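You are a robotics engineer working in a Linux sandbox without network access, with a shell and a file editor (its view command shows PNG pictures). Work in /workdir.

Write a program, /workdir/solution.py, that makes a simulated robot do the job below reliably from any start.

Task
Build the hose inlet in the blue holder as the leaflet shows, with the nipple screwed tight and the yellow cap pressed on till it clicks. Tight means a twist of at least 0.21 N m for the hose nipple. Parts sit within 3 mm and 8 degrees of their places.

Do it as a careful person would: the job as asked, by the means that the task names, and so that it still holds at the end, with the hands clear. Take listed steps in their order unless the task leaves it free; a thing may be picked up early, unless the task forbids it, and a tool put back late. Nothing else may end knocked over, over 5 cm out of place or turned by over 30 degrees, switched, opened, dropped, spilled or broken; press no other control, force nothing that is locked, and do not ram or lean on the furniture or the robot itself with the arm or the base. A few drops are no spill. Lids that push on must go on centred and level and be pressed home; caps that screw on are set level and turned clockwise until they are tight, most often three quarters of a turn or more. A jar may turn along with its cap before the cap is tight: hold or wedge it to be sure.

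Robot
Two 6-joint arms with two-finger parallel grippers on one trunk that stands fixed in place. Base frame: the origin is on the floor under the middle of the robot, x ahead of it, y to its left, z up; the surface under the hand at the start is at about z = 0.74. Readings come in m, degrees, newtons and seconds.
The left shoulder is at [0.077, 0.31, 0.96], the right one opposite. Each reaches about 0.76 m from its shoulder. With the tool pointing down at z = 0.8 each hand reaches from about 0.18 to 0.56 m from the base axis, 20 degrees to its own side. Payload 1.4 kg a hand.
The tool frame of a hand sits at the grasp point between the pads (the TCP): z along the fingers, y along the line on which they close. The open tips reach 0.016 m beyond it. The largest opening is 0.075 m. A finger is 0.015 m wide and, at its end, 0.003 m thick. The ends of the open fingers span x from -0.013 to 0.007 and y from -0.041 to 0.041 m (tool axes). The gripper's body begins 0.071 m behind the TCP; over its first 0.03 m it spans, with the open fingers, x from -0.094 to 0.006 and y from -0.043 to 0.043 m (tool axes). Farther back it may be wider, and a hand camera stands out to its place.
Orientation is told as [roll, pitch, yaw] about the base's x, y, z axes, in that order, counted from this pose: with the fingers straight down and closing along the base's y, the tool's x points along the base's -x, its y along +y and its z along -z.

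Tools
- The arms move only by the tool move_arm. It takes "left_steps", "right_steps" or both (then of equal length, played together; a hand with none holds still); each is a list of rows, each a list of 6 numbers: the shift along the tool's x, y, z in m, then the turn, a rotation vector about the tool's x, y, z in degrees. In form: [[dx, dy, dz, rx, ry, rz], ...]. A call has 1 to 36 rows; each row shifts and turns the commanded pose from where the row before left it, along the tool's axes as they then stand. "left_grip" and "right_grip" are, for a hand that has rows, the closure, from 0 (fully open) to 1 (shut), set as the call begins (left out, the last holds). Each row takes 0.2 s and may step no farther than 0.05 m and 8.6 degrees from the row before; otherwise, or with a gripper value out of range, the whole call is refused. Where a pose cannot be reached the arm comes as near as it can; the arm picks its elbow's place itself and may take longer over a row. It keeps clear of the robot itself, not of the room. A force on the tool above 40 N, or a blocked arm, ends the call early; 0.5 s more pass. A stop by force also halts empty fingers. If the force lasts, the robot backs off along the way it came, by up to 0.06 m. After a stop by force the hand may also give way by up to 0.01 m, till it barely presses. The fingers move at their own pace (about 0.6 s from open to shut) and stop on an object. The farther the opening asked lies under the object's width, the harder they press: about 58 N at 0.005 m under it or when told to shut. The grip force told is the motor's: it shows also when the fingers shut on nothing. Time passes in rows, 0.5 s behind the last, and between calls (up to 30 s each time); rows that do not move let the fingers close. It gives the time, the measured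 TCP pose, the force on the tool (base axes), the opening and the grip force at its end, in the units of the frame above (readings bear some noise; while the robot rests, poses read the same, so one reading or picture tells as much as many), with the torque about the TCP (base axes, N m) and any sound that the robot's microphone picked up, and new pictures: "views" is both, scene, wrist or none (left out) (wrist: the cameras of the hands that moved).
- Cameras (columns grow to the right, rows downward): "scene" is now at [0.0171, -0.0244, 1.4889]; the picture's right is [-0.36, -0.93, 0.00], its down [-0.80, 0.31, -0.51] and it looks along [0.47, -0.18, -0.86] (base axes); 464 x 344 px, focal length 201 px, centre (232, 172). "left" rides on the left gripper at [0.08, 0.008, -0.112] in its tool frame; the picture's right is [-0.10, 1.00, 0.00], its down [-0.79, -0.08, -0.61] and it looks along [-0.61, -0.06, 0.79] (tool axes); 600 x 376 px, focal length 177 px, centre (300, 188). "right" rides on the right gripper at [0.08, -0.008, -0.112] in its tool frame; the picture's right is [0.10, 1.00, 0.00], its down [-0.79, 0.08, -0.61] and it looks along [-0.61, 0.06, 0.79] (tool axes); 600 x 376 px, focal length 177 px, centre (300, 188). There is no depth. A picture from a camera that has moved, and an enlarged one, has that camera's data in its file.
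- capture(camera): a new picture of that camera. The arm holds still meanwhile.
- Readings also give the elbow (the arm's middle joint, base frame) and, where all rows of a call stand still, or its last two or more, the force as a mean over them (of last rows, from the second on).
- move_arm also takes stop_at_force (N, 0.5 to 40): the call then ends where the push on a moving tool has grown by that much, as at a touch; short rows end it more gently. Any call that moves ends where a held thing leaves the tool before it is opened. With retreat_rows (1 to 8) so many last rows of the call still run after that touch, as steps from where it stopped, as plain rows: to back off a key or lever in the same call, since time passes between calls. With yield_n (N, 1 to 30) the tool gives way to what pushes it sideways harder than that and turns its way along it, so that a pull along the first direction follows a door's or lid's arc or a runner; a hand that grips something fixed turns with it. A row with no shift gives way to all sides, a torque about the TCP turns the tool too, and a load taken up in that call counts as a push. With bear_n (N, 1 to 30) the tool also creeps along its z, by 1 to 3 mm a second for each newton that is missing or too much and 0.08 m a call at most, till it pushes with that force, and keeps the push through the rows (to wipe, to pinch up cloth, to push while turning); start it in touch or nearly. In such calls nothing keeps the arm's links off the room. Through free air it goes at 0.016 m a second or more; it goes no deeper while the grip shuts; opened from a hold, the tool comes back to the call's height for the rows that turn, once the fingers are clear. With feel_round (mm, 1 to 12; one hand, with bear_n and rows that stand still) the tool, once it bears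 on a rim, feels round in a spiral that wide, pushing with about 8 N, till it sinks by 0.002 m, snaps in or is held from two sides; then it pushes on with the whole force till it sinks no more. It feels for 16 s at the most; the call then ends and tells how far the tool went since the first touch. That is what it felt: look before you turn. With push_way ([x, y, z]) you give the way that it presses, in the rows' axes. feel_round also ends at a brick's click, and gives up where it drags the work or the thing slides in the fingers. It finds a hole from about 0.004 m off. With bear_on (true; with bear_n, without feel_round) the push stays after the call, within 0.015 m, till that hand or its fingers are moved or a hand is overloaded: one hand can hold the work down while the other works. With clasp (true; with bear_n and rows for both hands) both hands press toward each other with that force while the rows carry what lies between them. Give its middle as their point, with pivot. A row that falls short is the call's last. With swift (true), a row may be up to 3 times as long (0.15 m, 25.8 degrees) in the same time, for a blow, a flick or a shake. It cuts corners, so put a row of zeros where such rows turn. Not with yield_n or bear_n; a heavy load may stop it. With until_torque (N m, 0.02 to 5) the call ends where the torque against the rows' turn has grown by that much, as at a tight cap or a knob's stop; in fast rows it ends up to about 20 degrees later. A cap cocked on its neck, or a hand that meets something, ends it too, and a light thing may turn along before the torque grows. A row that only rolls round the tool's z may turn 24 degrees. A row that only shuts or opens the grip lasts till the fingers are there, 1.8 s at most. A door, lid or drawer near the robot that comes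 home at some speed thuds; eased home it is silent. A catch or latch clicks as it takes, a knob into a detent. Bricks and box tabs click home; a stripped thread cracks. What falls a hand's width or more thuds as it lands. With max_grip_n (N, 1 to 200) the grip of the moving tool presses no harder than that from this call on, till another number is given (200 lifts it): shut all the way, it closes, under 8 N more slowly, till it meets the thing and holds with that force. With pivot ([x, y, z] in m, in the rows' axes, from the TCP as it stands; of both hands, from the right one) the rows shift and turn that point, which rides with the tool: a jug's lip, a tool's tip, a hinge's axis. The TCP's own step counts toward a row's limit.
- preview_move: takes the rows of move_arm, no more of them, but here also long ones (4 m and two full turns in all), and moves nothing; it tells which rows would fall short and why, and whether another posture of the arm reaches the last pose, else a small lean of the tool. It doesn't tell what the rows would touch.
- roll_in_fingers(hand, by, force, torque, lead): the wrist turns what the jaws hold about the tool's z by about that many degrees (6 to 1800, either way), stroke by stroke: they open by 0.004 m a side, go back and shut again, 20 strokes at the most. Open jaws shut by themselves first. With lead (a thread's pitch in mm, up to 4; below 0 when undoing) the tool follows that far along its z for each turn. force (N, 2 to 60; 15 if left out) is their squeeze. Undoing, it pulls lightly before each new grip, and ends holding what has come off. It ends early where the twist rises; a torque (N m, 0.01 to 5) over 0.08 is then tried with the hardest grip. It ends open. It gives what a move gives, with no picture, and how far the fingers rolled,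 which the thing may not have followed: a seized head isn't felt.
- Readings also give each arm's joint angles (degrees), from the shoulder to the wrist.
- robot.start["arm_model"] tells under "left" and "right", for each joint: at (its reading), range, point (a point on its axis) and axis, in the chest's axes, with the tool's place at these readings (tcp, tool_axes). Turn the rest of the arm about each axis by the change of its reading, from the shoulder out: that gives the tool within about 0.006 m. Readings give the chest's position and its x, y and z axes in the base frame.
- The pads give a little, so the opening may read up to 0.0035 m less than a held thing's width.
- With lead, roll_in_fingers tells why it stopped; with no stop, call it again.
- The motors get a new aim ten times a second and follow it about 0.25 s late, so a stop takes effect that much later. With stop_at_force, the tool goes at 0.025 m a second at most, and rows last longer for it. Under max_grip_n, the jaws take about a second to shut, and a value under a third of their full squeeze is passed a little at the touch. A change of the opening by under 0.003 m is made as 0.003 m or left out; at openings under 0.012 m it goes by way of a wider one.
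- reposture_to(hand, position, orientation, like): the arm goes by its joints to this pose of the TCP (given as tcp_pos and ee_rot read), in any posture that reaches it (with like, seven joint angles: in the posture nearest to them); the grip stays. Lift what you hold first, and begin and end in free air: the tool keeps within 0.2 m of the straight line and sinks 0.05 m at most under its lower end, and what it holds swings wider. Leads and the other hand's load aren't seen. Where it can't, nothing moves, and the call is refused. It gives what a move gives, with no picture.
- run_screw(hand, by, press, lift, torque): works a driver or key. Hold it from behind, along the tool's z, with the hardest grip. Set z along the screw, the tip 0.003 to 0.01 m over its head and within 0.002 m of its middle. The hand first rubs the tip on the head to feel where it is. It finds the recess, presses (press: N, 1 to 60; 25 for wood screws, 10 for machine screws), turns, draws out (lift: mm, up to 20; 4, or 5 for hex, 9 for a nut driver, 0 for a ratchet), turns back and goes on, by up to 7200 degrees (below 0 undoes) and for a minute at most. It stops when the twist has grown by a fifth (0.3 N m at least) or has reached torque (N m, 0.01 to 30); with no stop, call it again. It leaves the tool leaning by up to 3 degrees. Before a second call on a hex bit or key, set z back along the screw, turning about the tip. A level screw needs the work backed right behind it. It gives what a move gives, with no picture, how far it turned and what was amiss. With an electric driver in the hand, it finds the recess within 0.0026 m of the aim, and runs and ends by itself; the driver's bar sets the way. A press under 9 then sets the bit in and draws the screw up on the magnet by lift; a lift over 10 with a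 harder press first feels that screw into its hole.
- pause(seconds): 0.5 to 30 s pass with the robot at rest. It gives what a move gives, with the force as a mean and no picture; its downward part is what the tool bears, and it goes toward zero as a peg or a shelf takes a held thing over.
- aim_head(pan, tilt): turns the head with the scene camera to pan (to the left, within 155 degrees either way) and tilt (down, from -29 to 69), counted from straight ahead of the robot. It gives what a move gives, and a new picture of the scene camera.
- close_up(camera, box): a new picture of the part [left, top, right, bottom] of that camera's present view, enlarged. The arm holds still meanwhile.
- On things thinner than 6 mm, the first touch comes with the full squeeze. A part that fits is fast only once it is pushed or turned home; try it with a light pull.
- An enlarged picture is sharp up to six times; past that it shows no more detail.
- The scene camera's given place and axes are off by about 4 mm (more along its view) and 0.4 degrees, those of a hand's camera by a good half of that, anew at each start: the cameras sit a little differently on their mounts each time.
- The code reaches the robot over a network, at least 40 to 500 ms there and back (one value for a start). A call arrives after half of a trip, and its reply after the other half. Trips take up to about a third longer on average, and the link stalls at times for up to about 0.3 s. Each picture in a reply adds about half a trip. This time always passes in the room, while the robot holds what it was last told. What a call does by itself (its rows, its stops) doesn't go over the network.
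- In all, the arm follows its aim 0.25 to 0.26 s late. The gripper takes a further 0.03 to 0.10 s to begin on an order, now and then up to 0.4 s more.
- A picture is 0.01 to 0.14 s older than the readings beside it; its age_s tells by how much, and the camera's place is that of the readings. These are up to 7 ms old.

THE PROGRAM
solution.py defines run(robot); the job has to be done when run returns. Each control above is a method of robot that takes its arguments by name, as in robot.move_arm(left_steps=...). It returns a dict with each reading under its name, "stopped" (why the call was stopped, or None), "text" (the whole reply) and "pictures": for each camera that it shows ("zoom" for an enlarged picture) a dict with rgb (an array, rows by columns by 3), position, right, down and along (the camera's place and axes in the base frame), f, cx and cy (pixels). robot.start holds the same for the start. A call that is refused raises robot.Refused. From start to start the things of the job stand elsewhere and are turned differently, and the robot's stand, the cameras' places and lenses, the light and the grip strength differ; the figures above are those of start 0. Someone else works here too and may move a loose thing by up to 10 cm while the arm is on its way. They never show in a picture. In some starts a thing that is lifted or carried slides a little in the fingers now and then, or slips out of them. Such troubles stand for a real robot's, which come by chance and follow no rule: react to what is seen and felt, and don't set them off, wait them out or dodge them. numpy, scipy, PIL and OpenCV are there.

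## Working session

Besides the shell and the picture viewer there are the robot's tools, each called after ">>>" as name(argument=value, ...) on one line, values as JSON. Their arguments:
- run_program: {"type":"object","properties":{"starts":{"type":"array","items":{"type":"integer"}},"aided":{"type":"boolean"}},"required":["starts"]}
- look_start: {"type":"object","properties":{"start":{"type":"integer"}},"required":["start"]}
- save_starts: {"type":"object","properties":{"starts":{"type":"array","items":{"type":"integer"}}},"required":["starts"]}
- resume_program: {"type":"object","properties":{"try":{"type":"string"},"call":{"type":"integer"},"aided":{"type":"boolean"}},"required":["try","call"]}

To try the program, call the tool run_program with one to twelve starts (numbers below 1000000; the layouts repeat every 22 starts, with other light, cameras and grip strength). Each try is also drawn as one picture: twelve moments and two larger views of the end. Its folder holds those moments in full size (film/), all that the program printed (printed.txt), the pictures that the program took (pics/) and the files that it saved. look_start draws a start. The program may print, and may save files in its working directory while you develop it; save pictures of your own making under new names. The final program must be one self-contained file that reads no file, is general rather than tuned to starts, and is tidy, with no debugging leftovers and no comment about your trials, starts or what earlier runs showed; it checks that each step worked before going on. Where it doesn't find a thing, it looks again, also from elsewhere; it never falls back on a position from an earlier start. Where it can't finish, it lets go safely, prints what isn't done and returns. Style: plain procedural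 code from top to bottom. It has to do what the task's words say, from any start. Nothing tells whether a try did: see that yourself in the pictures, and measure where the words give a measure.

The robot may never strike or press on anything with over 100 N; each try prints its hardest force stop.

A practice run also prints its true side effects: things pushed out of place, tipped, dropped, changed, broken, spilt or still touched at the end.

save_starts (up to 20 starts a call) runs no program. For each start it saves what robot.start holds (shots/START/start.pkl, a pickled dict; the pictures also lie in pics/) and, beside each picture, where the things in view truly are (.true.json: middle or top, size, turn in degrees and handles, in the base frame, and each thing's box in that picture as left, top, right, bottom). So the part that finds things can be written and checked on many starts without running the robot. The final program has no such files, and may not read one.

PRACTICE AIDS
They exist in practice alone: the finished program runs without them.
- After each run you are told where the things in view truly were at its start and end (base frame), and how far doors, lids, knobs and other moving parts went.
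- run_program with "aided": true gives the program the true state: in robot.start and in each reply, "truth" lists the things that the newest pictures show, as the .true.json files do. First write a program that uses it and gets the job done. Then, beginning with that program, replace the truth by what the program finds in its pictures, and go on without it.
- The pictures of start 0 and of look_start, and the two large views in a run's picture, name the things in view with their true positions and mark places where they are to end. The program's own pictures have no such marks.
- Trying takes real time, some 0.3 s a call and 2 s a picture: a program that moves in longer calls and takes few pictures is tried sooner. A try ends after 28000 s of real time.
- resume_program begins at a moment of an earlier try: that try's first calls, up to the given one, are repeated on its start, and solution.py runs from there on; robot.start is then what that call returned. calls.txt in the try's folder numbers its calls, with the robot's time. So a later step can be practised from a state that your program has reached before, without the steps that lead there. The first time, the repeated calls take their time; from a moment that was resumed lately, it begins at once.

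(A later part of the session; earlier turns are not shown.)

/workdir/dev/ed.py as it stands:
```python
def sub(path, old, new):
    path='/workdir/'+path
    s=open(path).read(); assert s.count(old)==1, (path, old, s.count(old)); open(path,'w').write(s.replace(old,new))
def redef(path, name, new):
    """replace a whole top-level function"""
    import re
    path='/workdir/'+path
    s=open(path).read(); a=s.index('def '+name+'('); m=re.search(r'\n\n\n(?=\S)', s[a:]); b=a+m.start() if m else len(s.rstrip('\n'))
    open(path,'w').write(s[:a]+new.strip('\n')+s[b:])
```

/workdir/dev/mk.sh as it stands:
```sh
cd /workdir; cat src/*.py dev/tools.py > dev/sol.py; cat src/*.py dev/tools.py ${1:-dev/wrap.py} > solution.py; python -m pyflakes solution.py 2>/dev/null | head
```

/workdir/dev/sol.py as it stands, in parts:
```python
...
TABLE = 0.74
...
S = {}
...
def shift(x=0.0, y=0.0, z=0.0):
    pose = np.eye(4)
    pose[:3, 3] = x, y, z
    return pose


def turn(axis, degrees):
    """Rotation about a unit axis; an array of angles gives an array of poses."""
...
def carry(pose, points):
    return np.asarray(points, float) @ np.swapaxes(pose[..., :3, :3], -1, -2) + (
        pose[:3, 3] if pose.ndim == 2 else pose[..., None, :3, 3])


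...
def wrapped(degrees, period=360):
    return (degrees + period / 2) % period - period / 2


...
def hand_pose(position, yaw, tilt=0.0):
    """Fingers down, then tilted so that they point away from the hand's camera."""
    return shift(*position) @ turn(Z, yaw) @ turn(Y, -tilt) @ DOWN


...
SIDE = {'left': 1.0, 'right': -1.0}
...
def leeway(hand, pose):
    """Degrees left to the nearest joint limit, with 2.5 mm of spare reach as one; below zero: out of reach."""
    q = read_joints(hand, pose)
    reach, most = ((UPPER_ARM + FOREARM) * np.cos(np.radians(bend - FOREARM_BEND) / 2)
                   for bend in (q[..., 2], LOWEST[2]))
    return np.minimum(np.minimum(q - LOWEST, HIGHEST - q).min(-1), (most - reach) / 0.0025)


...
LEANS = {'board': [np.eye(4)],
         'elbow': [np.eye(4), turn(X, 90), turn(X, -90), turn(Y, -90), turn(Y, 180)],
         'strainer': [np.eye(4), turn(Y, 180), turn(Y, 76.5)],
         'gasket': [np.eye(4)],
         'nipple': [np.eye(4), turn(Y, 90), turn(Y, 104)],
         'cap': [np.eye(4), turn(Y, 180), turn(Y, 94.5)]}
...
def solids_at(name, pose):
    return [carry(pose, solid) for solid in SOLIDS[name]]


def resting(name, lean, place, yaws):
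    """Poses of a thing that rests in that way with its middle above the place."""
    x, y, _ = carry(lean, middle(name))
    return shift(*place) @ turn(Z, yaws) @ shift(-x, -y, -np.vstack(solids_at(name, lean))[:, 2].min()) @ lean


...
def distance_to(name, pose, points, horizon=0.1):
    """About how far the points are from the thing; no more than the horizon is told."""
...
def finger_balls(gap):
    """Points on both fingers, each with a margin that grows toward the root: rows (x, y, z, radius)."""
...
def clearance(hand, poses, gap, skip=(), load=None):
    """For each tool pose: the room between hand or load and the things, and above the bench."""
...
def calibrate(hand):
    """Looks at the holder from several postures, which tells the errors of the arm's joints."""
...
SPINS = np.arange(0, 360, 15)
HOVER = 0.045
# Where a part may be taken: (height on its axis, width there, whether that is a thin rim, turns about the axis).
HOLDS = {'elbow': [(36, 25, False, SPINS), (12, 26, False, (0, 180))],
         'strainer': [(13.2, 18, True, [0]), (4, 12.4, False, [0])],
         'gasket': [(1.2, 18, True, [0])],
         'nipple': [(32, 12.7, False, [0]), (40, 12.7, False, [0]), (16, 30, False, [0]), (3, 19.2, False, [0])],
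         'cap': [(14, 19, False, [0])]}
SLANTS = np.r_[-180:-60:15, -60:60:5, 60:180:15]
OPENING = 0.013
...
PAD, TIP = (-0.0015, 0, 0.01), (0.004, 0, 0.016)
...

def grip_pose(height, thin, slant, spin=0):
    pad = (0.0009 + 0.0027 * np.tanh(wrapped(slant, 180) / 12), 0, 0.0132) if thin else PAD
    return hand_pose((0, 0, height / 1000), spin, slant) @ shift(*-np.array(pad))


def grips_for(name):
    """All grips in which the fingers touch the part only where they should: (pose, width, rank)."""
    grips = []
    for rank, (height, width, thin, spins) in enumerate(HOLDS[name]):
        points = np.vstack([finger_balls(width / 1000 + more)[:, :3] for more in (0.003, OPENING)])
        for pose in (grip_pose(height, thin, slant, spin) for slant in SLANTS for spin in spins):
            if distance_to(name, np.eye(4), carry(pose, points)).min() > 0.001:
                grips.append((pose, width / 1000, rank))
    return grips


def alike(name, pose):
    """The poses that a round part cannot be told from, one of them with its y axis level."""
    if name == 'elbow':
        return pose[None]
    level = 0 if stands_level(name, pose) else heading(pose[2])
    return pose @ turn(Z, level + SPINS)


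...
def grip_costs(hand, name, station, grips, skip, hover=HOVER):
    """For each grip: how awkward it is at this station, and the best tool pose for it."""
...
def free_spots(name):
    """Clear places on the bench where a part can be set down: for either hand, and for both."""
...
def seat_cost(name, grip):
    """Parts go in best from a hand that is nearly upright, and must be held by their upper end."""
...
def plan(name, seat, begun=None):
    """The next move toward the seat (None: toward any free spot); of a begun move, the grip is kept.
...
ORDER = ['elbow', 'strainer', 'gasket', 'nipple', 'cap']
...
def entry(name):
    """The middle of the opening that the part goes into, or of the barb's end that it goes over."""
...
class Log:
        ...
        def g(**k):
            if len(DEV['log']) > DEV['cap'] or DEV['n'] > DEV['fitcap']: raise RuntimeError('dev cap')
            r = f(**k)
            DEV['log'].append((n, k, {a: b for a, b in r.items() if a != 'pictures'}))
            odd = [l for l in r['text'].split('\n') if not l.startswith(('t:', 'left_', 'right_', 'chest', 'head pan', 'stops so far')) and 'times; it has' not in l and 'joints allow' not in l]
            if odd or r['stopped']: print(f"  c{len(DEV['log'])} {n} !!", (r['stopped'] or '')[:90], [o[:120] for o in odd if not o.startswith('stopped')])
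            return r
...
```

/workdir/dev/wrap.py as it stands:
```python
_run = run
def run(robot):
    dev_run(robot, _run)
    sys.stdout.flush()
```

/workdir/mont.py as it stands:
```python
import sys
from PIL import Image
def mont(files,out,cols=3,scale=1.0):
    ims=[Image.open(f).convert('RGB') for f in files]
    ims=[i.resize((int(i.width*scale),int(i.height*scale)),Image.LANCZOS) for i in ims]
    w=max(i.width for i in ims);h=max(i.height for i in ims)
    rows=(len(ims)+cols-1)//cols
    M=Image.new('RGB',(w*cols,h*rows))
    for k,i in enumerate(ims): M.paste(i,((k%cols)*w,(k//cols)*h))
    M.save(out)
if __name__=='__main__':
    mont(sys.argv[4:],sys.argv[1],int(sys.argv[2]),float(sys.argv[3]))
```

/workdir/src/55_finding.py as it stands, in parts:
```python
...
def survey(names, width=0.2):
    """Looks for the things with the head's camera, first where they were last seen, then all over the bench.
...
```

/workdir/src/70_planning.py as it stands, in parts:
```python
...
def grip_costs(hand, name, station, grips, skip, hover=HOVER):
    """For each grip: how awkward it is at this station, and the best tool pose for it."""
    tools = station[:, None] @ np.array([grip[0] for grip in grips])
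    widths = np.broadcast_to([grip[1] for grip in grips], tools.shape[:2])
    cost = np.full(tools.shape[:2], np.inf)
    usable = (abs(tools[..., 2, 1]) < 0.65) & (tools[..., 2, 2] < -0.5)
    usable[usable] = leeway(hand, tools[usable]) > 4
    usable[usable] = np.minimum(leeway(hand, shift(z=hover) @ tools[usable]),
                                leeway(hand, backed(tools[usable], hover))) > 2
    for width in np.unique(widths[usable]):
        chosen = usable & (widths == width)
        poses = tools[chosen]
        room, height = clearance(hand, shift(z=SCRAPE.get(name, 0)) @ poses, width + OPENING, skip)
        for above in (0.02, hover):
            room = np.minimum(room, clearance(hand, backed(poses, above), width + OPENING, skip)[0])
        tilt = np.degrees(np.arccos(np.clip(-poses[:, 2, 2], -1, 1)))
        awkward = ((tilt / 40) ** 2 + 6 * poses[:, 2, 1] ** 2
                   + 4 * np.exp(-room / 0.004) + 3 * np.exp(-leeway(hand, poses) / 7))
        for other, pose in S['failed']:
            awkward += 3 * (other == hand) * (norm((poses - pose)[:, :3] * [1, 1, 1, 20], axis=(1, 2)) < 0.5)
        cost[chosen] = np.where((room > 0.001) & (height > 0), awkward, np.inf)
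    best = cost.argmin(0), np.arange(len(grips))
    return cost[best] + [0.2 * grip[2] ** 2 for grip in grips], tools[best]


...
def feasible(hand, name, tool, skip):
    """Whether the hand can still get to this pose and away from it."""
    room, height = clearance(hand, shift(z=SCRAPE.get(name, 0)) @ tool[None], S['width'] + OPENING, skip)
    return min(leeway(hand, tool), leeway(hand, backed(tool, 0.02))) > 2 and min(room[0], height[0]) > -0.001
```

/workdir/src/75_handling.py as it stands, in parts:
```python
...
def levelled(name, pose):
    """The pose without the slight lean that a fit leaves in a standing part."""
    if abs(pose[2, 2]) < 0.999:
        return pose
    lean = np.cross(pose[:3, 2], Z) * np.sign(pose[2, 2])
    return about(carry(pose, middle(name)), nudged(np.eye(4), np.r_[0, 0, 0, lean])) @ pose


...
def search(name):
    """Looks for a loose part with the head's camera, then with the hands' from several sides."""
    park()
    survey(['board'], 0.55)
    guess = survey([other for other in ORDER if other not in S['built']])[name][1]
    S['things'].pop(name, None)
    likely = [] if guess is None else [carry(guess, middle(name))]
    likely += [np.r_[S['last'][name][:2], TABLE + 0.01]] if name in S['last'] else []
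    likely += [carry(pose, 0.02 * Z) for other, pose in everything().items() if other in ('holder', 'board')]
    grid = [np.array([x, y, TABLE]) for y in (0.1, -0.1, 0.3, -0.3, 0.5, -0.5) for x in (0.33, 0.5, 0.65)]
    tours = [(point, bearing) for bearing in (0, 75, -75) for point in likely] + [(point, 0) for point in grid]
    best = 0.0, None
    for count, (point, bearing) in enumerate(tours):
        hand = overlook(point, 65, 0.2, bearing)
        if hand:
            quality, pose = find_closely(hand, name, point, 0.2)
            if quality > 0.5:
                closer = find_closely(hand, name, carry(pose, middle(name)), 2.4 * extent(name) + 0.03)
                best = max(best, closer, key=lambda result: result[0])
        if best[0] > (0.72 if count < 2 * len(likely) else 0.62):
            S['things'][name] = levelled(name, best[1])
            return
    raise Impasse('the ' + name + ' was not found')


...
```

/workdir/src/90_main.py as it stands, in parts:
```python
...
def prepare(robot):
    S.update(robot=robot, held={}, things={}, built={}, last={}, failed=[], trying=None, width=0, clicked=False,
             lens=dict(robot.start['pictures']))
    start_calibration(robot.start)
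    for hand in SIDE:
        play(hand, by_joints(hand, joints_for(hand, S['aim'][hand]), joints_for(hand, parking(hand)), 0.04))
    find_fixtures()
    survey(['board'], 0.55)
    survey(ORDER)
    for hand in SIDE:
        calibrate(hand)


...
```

View /workdir/runs/035_start3/film.png

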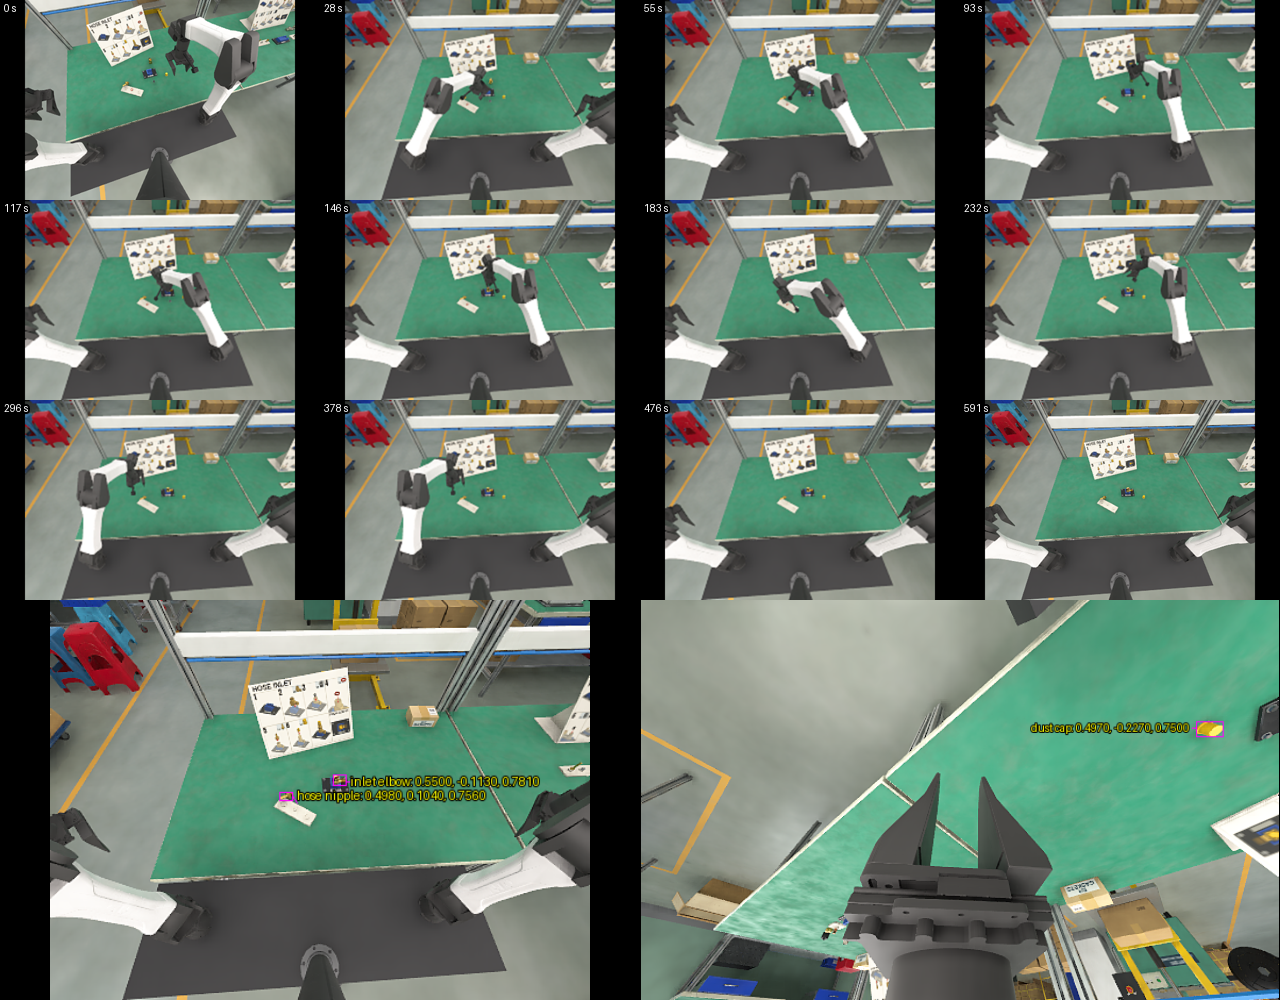

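```bash
cd /workdir; python mont.py /tmp/m.png 2 1 runs/035_start3/fit_076.jpg runs/035_start3/fit_077.jpg; cat > dev/exp22.py <<'E'
import sys; sys.path.insert(0,'dev')
from sol import *
d=pickle.load(open('runs/035_start3/log.pkl','rb'))
S.update(pickle.load(open('runs/035_start3/state_2.pkl','rb')))
f=[f for f in d['fits'] if f['n']==77][0]
name='nipple'
S['things'][name]=f['pose']
print(f['pose'], S['things']['board'])
grips=grips_for(name)
print(len(grips))
now=alike(name,S['things'][name])
for hand in SIDE:
    c,t=grip_costs(hand,name,now,grips,[name])
    print(hand,[(g[2],round(float(np.degrees(np.arctan2(-g[0][2,0],-g[0][2,2])))),round(float(x),1)) for g,x in zip(grips,c) if np.isfinite(x)])
    seat=entry(name)@shift(z=-0.003)
    c,t=grip_costs(hand,name,alike(name,seat),grips,[name]+list(S['built']),0.035)
    print(' seat',[(g[2],round(float(np.degrees(np.arctan2(-g[0][2,0],-g[0][2,2])))),round(float(x+seat_cost(name,g)),1)) for g,x in zip(grips,c) if np.isfinite(x)])
for spot in free_spots(name):
  for lean in LEANS[name]:
    for hand in SIDE:
        for pose in resting(name,lean,spot,SPINS[::6] if lean[2,2]<0.9 else SPINS[:1]):
            c,t=grip_costs(hand,name,alike(name,pose),grips,[name])
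            print(spot,lean[2,2].round(2),hand,[(g[2],round(float(np.degrees(np.arctan2(-g[0][2,0],-g[0][2,2]))))) for g,x in zip(grips,c) if np.isfinite(x) and g[2]==0])
  break
E
sh dev/mk.sh; python dev/exp22.py
```

```text
[[-0.074 -0.879 -0.471  0.513]
 [ 0.148 -0.477  0.866  0.084]
 [-0.986 -0.006  0.165  0.749]
 [ 0.     0.     0.     1.   ]] [[ 0.563 -0.826  0.003  0.444]
 [ 0.826  0.563 -0.001  0.07 ]
 [-0.001  0.003  1.     0.739]
 [ 0.     0.     0.     1.   ]]
102
left []
 seat [(0, 45, 4.5), (0, 50, 5.1), (0, 55, inf), (1, 45, 4.7), (1, 50, 5.3), (1, 55, inf), (2, 45, inf), (2, 50, inf), (2, 55, inf)]
right []
 seat [(0, -60, inf), (0, -55, inf), (0, -50, inf), (0, -45, inf), (0, -40, inf), (0, -35, 5.3), (0, -30, 4.3), (0, -25, 3.5), (0, -20, 2.8), (0, -15, 2.4), (0, 20, 1.1), (0, 25, 1.0), (0, 30, 1.4), (0, 35, 2.1), (0, 40, 2.9), (0, 45, 3.8), (0, 50, 4.9), (0, 55, inf), (1, -60, inf), (1, -55, inf), (1, -50, inf), (1, -45, inf), (1, -40, inf), (1, -35, 5.5), (1, -30, 4.5), (1, -25, 3.7), (1, -20, 3.1), (1, -15, 2.8), (1, 20, 1.4), (1, 25, 1.3), (1, 30, 1.6), (1, 35, 2.3), (1, 40, 3.1), (1, 45, 4.0), (1, 50, 5.1), (1, 55, inf), (2, -60, inf), (2, -55, inf), (2, -50, inf), (2, -45, inf), (2, -40, inf), (2, -35, inf), (2, -30, inf), (2, -25, inf), (2, -20, inf), (2, -15, inf), (2, -10, inf), (2, 20, inf), (2, 25, inf), (2, 30, inf), (2, 35, inf), (2, 40, inf), (2, 45, inf), (2, 50, inf), (2, 55, inf)]
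[ 0.36 -0.18  0.74] 1.0 left [(0, -50), (0, -45), (0, -40), (0, -35), (0, -30), (0, 25), (0, 30), (0, 35), (0, 40), (0, 45), (0, 50), (0, 55)]
[ 0.36 -0.18  0.74] 1.0 right [(0, -50), (0, -45), (0, -40), (0, -35), (0, -30), (0, -25), (0, -20), (0, -15), (0, -10), (0, -5), (0, 0), (0, 5), (0, 10), (0, 15), (0, 20), (0, 25), (0, 30), (0, 35), (0, 40), (0, 45), (0, 50), (0, 55)]
[ 0.36 -0.18  0.74] 0.0 left [(0, 90)]
[ 0.36 -0.18  0.74] 0.0 left [(0, -60), (0, -55), (0, -50), (0, -45), (0, -40)]
[ 0.36 -0.18  0.74] 0.0 left []
[ 0.36 -0.18  0.74] 0.0 left []
[ 0.36 -0.18  0.74] 0.0 right [(0, 60), (0, 75), (0, 90)]
[ 0.36 -0.18  0.74] 0.0 right [(0, 50), (0, 55), (0, 60), (0, 75), (0, 90)]
[ 0.36 -0.18  0.74] 0.0 right []
[ 0.36 -0.18  0.74] 0.0 right [(0, -60), (0, -55), (0, -50), (0, -45), (0, -40), (0, 50), (0, 55), (0, 60), (0, 75), (0, 90)]
[ 0.36 -0.18  0.74] -0.24 left []
[ 0.36 -0.18  0.74] -0.24 left [(0, -60), (0, -55)]
[ 0.36 -0.18  0.74] -0.24 left []
[ 0.36 -0.18  0.74] -0.24 left []
[ 0.36 -0.18  0.74] -0.24 right [(0, 75), (0, 90)]
[ 0.36 -0.18  0.74] -0.24 right [(0, 75), (0, 90)]
[ 0.36 -0.18  0.74] -0.24 right []
[ 0.36 -0.18  0.74] -0.24 right [(0, -60), (0, -55), (0, 75), (0, 90)]
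```

View /tmp/m.png

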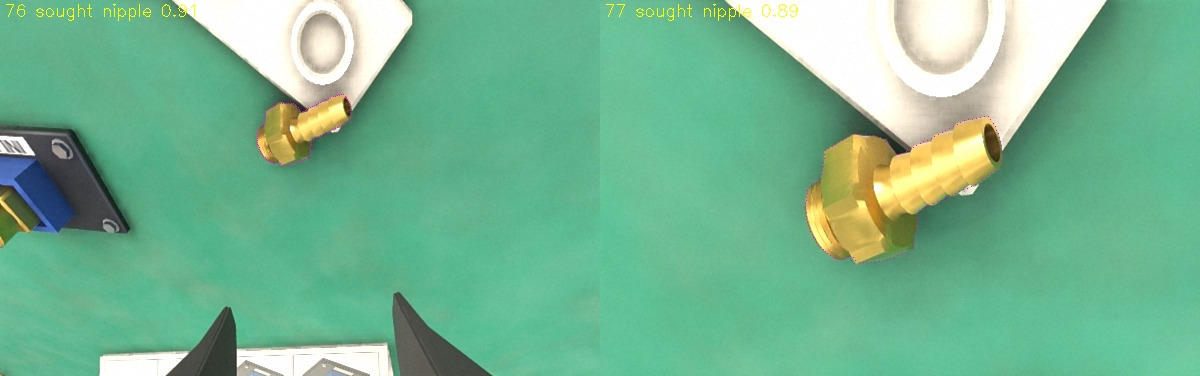

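```bash
cd /workdir; cat dev/ed.py; python - <<'E'
import sys; sys.path.insert(0,'dev')
from ed import *
sub('src/70_planning.py', """# Where a part may be taken: (height on its axis, width there, whether that is a thin rim, turns about the axis).
HOLDS = {'elbow': [(36, 25, False, SPINS), (12, 26, False, (0, 180))],
         'strainer': [(13.2, 18, True, [0]), (4, 12.4, False, [0])],
         'gasket': [(1.2, 18, True, [0])],
         'nipple': [(32, 12.7, False, [0]), (40, 12.7, False, [0]), (16, 30, False, [0]), (3, 19.2, False, [0])],
         'cap': [(14, 19, False, [0])]}
""", """ACROSS, ENDWISE = [np.eye(4)], [turn(X, 90)]
# Where a part may be taken, best first: (height on its axis, width, whether with the very tips, turns of the hand).
HOLDS = {'elbow': [(36, 25, False, turn(Z, SPINS)), (12, 26, False, turn(Z, SPINS[::12]))],
         'strainer': [(13.2, 18, True, ACROSS), (4, 12.4, False, ACROSS), (4, 12.4, True, ACROSS),
                      (6.85, 13.7, True, ENDWISE)],
         'gasket': [(1.2, 18, True, ACROSS)],
         'nipple': [(32, 12.7, False, ACROSS), (40, 12.7, False, ACROSS), (38, 12.7, True, ACROSS),
                    (16, 30, False, ACROSS), (3, 19.2, False, ACROSS), (26, 52, True, ENDWISE)],
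         'cap': [(14, 19, False, ACROSS), (14, 19, True, ACROSS), (10.5, 21, True, ENDWISE)]}
""")
redef('src/70_planning.py','grip_pose','''def grip_pose(height, shallow, slant, way):
    pad = (0.0009 + 0.0027 * np.tanh(wrapped(slant, 180) / 12), 0, 0.0132) if shallow else PAD
    return shift(z=height / 1000) @ way @ hand_pose((0, 0, 0), 0, slant) @ shift(*-np.array(pad))
''')
redef('src/70_planning.py','grips_for','''def grips_for(name):
    """All grips in which the fingers touch the part only where they should: (pose, width, rank)."""
    grips = []
    for rank, (height, width, shallow, ways) in enumerate(HOLDS[name]):
        points = np.vstack([finger_balls(width / 1000 + more)[:, :3] for more in (0.003, OPENING)])
        for slant in [0] if ways is ENDWISE else SLANTS:
            for pose in (grip_pose(height, shallow, slant, way) for way in ways):
                if distance_to(name, np.eye(4), carry(pose, points)).min() > 0.001:
                    grips.append((pose, width / 1000, rank))
    return grips
''')
E
sh dev/mk.sh; cat > dev/exp22.py <<'E'
import sys; sys.path.insert(0,'dev')
from sol import *
import time
d=pickle.load(open('runs/035_start3/log.pkl','rb'))
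S.update(pickle.load(open('runs/035_start3/state_2.pkl','rb')))
f=[f for f in d['fits'] if f['n']==77][0]
name='nipple'
S['things'][name]=f['pose']
for n in ORDER: print(n, np.bincount([g[2] for g in grips_for(n)]))
grips=grips_for(name)
now=alike(name,S['things'][name])
for hand in SIDE:
    c,t=grip_costs(hand,name,now,grips,[name])
    print(hand,[(g[2],round(float(np.degrees(np.arctan2(-g[0][2,0],-g[0][2,2])))),round(float(x),1)) for g,x in zip(grips,c) if np.isfinite(x)])
t=time.time(); plan(name, entry(name)@shift(z=-0.003)); print(time.time()-t)
E
python dev/exp22.py
```

```text
def sub(path, old, new):
    path='/workdir/'+path
    s=open(path).read(); assert s.count(old)==1, (path, old, s.count(old)); open(path,'w').write(s.replace(old,new))
def redef(path, name, new):
    """replace a whole top-level function"""
    import re
    path='/workdir/'+path
    s=open(path).read(); a=s.index('def '+name+'('); m=re.search(r'\n\n\n(?=\S)', s[a:]); b=a+m.start() if m else len(s.rstrip('\n'))
    open(path,'w').write(s[:a]+new.strip('\n')+s[b:])
elbow [706  80]
strainer [40 22 28  1]
gasket [40]
nipple [27 31 31 40  4  1]
cap [38 34  1]
left [(5, 0, 7.1)]
right [(5, 0, 7.7)]
  plan nipple cost 21.2 st 38/77 rank 5 slant 0 from [0.497 0.102 0.765] tilt 31 to [ 0.339 -0.06   0.766] tilt 0
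8.363341569900513
```

```bash
cd /workdir; cat >> dev/exp22.py <<'E'
for hand in SIDE:
  for g in grips:
    if g[2] in (2,3):
        tools=now@g[0]
        ok=(abs(tools[:,2,1])<0.3)&(tools[:,2,2]<-0.7)
        for t in tools[ok]:
            r,h=clearance(hand,t[None],g[1]+OPENING,[name])
            if abs(t[2,1])<0.05: print(hand,g[2],round(float(np.degrees(np.arctan2(-g[0][2,0],-g[0][2,2])))),'lee',leeway(hand,t).round(0),leeway(hand,shift(z=HOVER)@t).round(0),'room',(r*1000).round(1),(h*1000).round(1), t[:3,3])
E
python dev/exp22.py | tail -48
```

```text
left 3 35 lee -20.0 -20.0 room [-3.7] [-5.5] [0.503 0.103 0.76 ]
left 3 40 lee -18.0 -18.0 room [-3.7] [4.8] [0.503 0.103 0.76 ]
left 3 45 lee -18.0 -18.0 room [-3.4] [6.] [0.504 0.102 0.761]
left 3 50 lee -17.0 -17.0 room [-2.3] [6.4] [0.504 0.101 0.761]
left 3 55 lee -17.0 -17.0 room [-2.2] [6.4] [0.504 0.1   0.761]
left 3 60 lee -17.0 -17.0 room [-2.2] [6.4] [0.505 0.1   0.762]
left 3 75 lee -19.0 -19.0 room [-1.8] [6.8] [0.506 0.097 0.762]
left 3 90 lee -23.0 -23.0 room [-1.1] [5.9] [0.507 0.095 0.761]
left 3 105 lee -29.0 -29.0 room [-0.1] [4.4] [0.508 0.093 0.76 ]
left 3 120 lee -35.0 -35.0 room [-1.4] [3.4] [0.509 0.091 0.759]
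right 2 -90 lee -0.0 -0.0 room [0.4] [13.5] [0.496 0.117 0.769]
right 2 -75 lee -0.0 -0.0 room [-0.] [13.1] [0.494 0.12  0.768]
right 2 -60 lee -0.0 -0.0 room [-1.9] [11.3] [0.492 0.122 0.767]
right 2 -55 lee -0.0 -0.0 room [-2.] [10.7] [0.492 0.123 0.767]
right 2 -50 lee -0.0 -0.0 room [-1.5] [10.2] [0.491 0.124 0.766]
right 2 -45 lee -0.0 -2.0 room [-1.] [9.7] [0.491 0.125 0.765]
right 2 -40 lee -3.0 -5.0 room [-1.2] [9.2] [0.491 0.126 0.764]
right 2 -35 lee -6.0 -8.0 room [-1.8] [8.8] [0.49  0.126 0.763]
right 2 35 lee -2.0 -6.0 room [-1.5] [-3.3] [0.49  0.127 0.762]
right 2 40 lee -0.0 -3.0 room [-1.1] [7.5] [0.49  0.127 0.763]
right 2 45 lee -0.0 -0.0 room [-1.1] [9.2] [0.49  0.126 0.764]
right 2 50 lee -0.0 -0.0 room [-2.2] [10.2] [0.491 0.126 0.765]
right 2 55 lee -0.0 -0.0 room [-2.] [10.7] [0.491 0.125 0.766]
right 2 60 lee -0.0 -0.0 room [-1.9] [11.3] [0.492 0.124 0.766]
right 2 75 lee -0.0 -0.0 room [-0.] [13.1] [0.493 0.121 0.768]
right 2 90 lee -0.0 -0.0 room [1.1] [12.6] [0.497 0.113 0.768]
right 2 105 lee -0.0 -0.0 room [1.5] [10.8] [0.499 0.111 0.767]
right 2 120 lee -0.0 -0.0 room [0.1] [9.3] [0.5   0.108 0.764]
right 3 -120 lee -0.0 -0.0 room [-2.2] [5.5] [0.508 0.093 0.76 ]
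right 3 -105 lee -0.0 -0.0 room [-2.2] [6.4] [0.507 0.095 0.761]
right 3 -90 lee -0.0 -0.0 room [-1.7] [6.7] [0.506 0.098 0.762]
right 3 -75 lee -0.0 -0.0 room [-2.3] [6.4] [0.505 0.1   0.762]
right 3 -60 lee -0.0 -0.0 room [-3.9] [4.7] [0.503 0.102 0.761]
right 3 -55 lee -0.0 -0.0 room [-4.3] [4.3] [0.503 0.103 0.76 ]
right 3 -50 lee -0.0 -0.0 room [-4.7] [3.9] [0.503 0.103 0.76 ]
right 3 -45 lee -0.0 -0.0 room [-5.] [3.6] [0.502 0.104 0.759]
right 3 -40 lee -0.0 -3.0 room [-4.7] [3.4] [0.502 0.105 0.758]
right 3 -35 lee -4.0 -6.0 room [-4.5] [3.2] [0.502 0.105 0.758]
right 3 35 lee -0.0 -4.0 room [-3.7] [-5.5] [0.503 0.103 0.76 ]
right 3 40 lee -0.0 -1.0 room [-3.7] [4.8] [0.503 0.103 0.76 ]
right 3 45 lee -0.0 -0.0 room [-3.4] [6.] [0.504 0.102 0.761]
right 3 50 lee -0.0 -0.0 room [-2.3] [6.4] [0.504 0.101 0.761]
right 3 55 lee -0.0 -0.0 room [-2.2] [6.4] [0.504 0.1   0.761]
right 3 60 lee -0.0 -0.0 room [-2.2] [6.4] [0.505 0.1   0.762]
right 3 75 lee -0.0 -0.0 room [-1.8] [6.8] [0.506 0.097 0.762]
right 3 90 lee -0.0 -0.0 room [-1.1] [5.9] [0.507 0.095 0.761]
right 3 105 lee -0.0 -0.0 room [-0.1] [4.4] [0.508 0.093 0.76 ]
right 3 120 lee -0.0 -0.0 room [-1.4] [3.4] [0.509 0.091 0.759]
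```

```bash
cd /workdir; python dev/exp22.py | grep "^left 2"; python - <<'E'
import json
for s in (3,14):
    import glob
    for f in glob.glob(f'/workdir/shots/{s}/pics/*scene*.true.json'):
        for t in json.load(open(f)) if isinstance(json.load(open(f)),list) else json.load(open(f)).get('things',[]):
            print(s,{k:v for k,v in t.items() if k!='box'})
E
```

```text
left 2 -90 lee -0.0 -0.0 room [0.4] [13.5] [0.496 0.117 0.769]
left 2 -75 lee 12.0 10.0 room [-0.] [13.1] [0.494 0.12  0.768]
left 2 -60 lee 33.0 30.0 room [-1.9] [11.3] [0.492 0.122 0.767]
left 2 -55 lee 39.0 37.0 room [-2.] [10.7] [0.492 0.123 0.767]
left 2 -50 lee 46.0 43.0 room [-1.5] [10.2] [0.491 0.124 0.766]
left 2 -45 lee 52.0 50.0 room [-1.] [9.7] [0.491 0.125 0.765]
left 2 -40 lee 52.0 52.0 room [-1.2] [9.2] [0.491 0.126 0.764]
left 2 -35 lee 48.0 48.0 room [-1.8] [8.8] [0.49  0.126 0.763]
left 2 35 lee -16.0 -16.0 room [-1.5] [-3.3] [0.49  0.127 0.762]
left 2 40 lee -15.0 -15.0 room [-1.1] [7.5] [0.49  0.127 0.763]
left 2 45 lee -14.0 -14.0 room [-1.1] [9.2] [0.49  0.126 0.764]
left 2 50 lee -14.0 -14.0 room [-2.2] [10.2] [0.491 0.126 0.765]
left 2 55 lee -14.0 -14.0 room [-2.] [10.7] [0.491 0.125 0.766]
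left 2 60 lee -14.0 -14.0 room [-1.9] [11.3] [0.492 0.124 0.766]
left 2 75 lee -17.0 -17.0 room [-0.] [13.1] [0.493 0.121 0.768]
left 2 90 lee -22.0 -22.0 room [1.1] [12.6] [0.497 0.113 0.768]
left 2 105 lee -27.0 -27.0 room [1.5] [10.8] [0.499 0.111 0.767]
left 2 120 lee -34.0 -34.0 room [0.1] [9.3] [0.5   0.108 0.764]
3 {'name': 'inlet elbow', 'centre': [0.666, -0.138, 0.761], 'size': [0.051, 0.026, 0.042], 'yaw': -6.0, 'tilt': 0, 'foot_top_z': [0.74, 0.782]}
3 {'name': 'mesh strainer', 'centre': [0.461, -0.112, 0.747], 'size': [0.018, 0.017, 0.014], 'yaw': -88.0, 'tilt': 0, 'foot_top_z': [0.74, 0.754]}
3 {'name': 'fibre gasket', 'centre': [0.435, 0.068, 0.761], 'size': [0.018, 0.017, 0.003], 'yaw': -124.0, 'tilt': 0, 'foot_top_z': [0.76, 0.763]}
3 {'name': 'hose nipple', 'centre': [0.498, 0.104, 0.756], 'size': [0.03, 0.026, 0.052], 'yaw': -151.0, 'tilt': 80, 'foot_top_z': [0.738, 0.773]}
3 {'name': 'dust cap', 'centre': [0.497, -0.227, 0.75], 'size': [0.02, 0.019, 0.021], 'yaw': -169.0, 'tilt': 0, 'foot_top_z': [0.74, 0.761]}
3 {'name': 'inlet parts board', 'centre': [0.434, 0.068, 0.751], 'size': [0.165, 0.056, 0.022], 'yaw': -124.0, 'tilt': 0, 'foot_top_z': [0.74, 0.762]}
14 {'name': 'inlet elbow', 'centre': [0.47, -0.274, 0.761], 'size': [0.051, 0.026, 0.042], 'yaw': -81.0, 'tilt': 0, 'foot_top_z': [0.74, 0.782]}
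14 {'name': 'mesh strainer', 'centre': [0.302, 0.078, 0.747], 'size': [0.018, 0.017, 0.014], 'yaw': 68.0, 'tilt': 0, 'foot_top_z': [0.74, 0.754]}
14 {'name': 'fibre gasket', 'centre': [0.37, 0.231, 0.761], 'size': [0.018, 0.017, 0.003], 'yaw': -102.0, 'tilt': 0, 'foot_top_z': [0.76, 0.763]}
14 {'name': 'hose nipple', 'centre': [0.34, 0.329, 0.752], 'size': [0.03, 0.026, 0.052], 'yaw': -130.0, 'tilt': 106, 'foot_top_z': [0.731, 0.774]}
14 {'name': 'dust cap', 'centre': [0.334, -0.088, 0.75], 'size': [0.02, 0.019, 0.021], 'yaw': 31.0, 'tilt': 0, 'foot_top_z': [0.74, 0.761]}
14 {'name': 'inlet parts board', 'centre': [0.37, 0.231, 0.751], 'size': [0.165, 0.056, 0.022], 'yaw': -102.0, 'tilt': 0, 'foot_top_z': [0.74, 0.762]}
```

```bash
cd /workdir; python - <<'E'
import sys; sys.path.insert(0,'dev')
from ed import *
sub('src/70_planning.py', """        awkward = ((tilt / 40) ** 2 + 6 * poses[:, 2, 1] ** 2
""", """        awkward = ((tilt / 40) ** 2 + 6 * poses[:, 2, 1] ** 2 + 10 * (room < 0.001)
""")
sub('src/70_planning.py', "np.where((room > 0.001) & (height > 0), awkward, np.inf)", "np.where((room > -0.002) & (height > 0), awkward, np.inf)")
sub('src/70_planning.py', "and min(room[0], height[0]) > -0.001", "and min(room[0], height[0]) > -0.003")
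sub('src/75_handling.py', """            S['things'][name] = levelled(name, best[1])
""", """            sunk = TABLE - np.vstack(solids_at(name, best[1]))[:, 2].min()
            S['things'][name] = shift(z=max(sunk, 0)) @ levelled(name, best[1])
""")
sub('src/90_main.py', """    survey(['board'], 0.55)
    survey(ORDER)
    for hand in SIDE:
        calibrate(hand)
""", """    survey_all()
    for hand in SIDE:
        calibrate(hand)
    survey_all()
""")
sub('src/75_handling.py', """    survey(['board'], 0.55)
    guess = survey([other for other in ORDER if other not in S['built']])[name][1]
""", """    guess = survey_all()[name][1]
""")
open('src/55_finding.py','a').write('''def survey_all():
    survey(['board'], 0.55)
    return survey([name for name in ORDER if name not in S['built']])


''')
E
tail -12 src/55_finding.py; sh dev/mk.sh; python dev/exp22.py | head -8
```

```text
                trace(name, view, SHAPES[name], best[name][1], (), best[name][0])
    for name, (quality, pose) in best.items():
        if name not in S['things'] and (name in before or quality > 0.55):
            S['things'][name] = pose if quality > 0.55 else before[name]
    return best


def survey_all():
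    survey(['board'], 0.55)
    return survey([name for name in ORDER if name not in S['built']])


elbow [706  80]
strainer [40 22 28  1]
gasket [40]
nipple [27 31 31 40  4  1]
cap [38 34  1]
left [(1, -75, 17.1), (1, -60, 15.6), (1, -55, 16.5), (1, -40, 17.8), (1, -35, 17.4), (1, -30, 17.9), (2, -90, 19.2), (2, -75, 15.4), (2, -60, 16.4), (2, -55, 17.0), (2, -50, 17.2), (2, -45, 16.7), (2, -40, 17.2), (2, -35, 18.4), (5, 0, 7.1)]
right [(5, 0, 7.7)]
  plan nipple cost 21.2 st 38/77 rank 5 slant 0 from [0.497 0.102 0.765] tilt 31 to [ 0.339 -0.06   0.766] tilt 0
```

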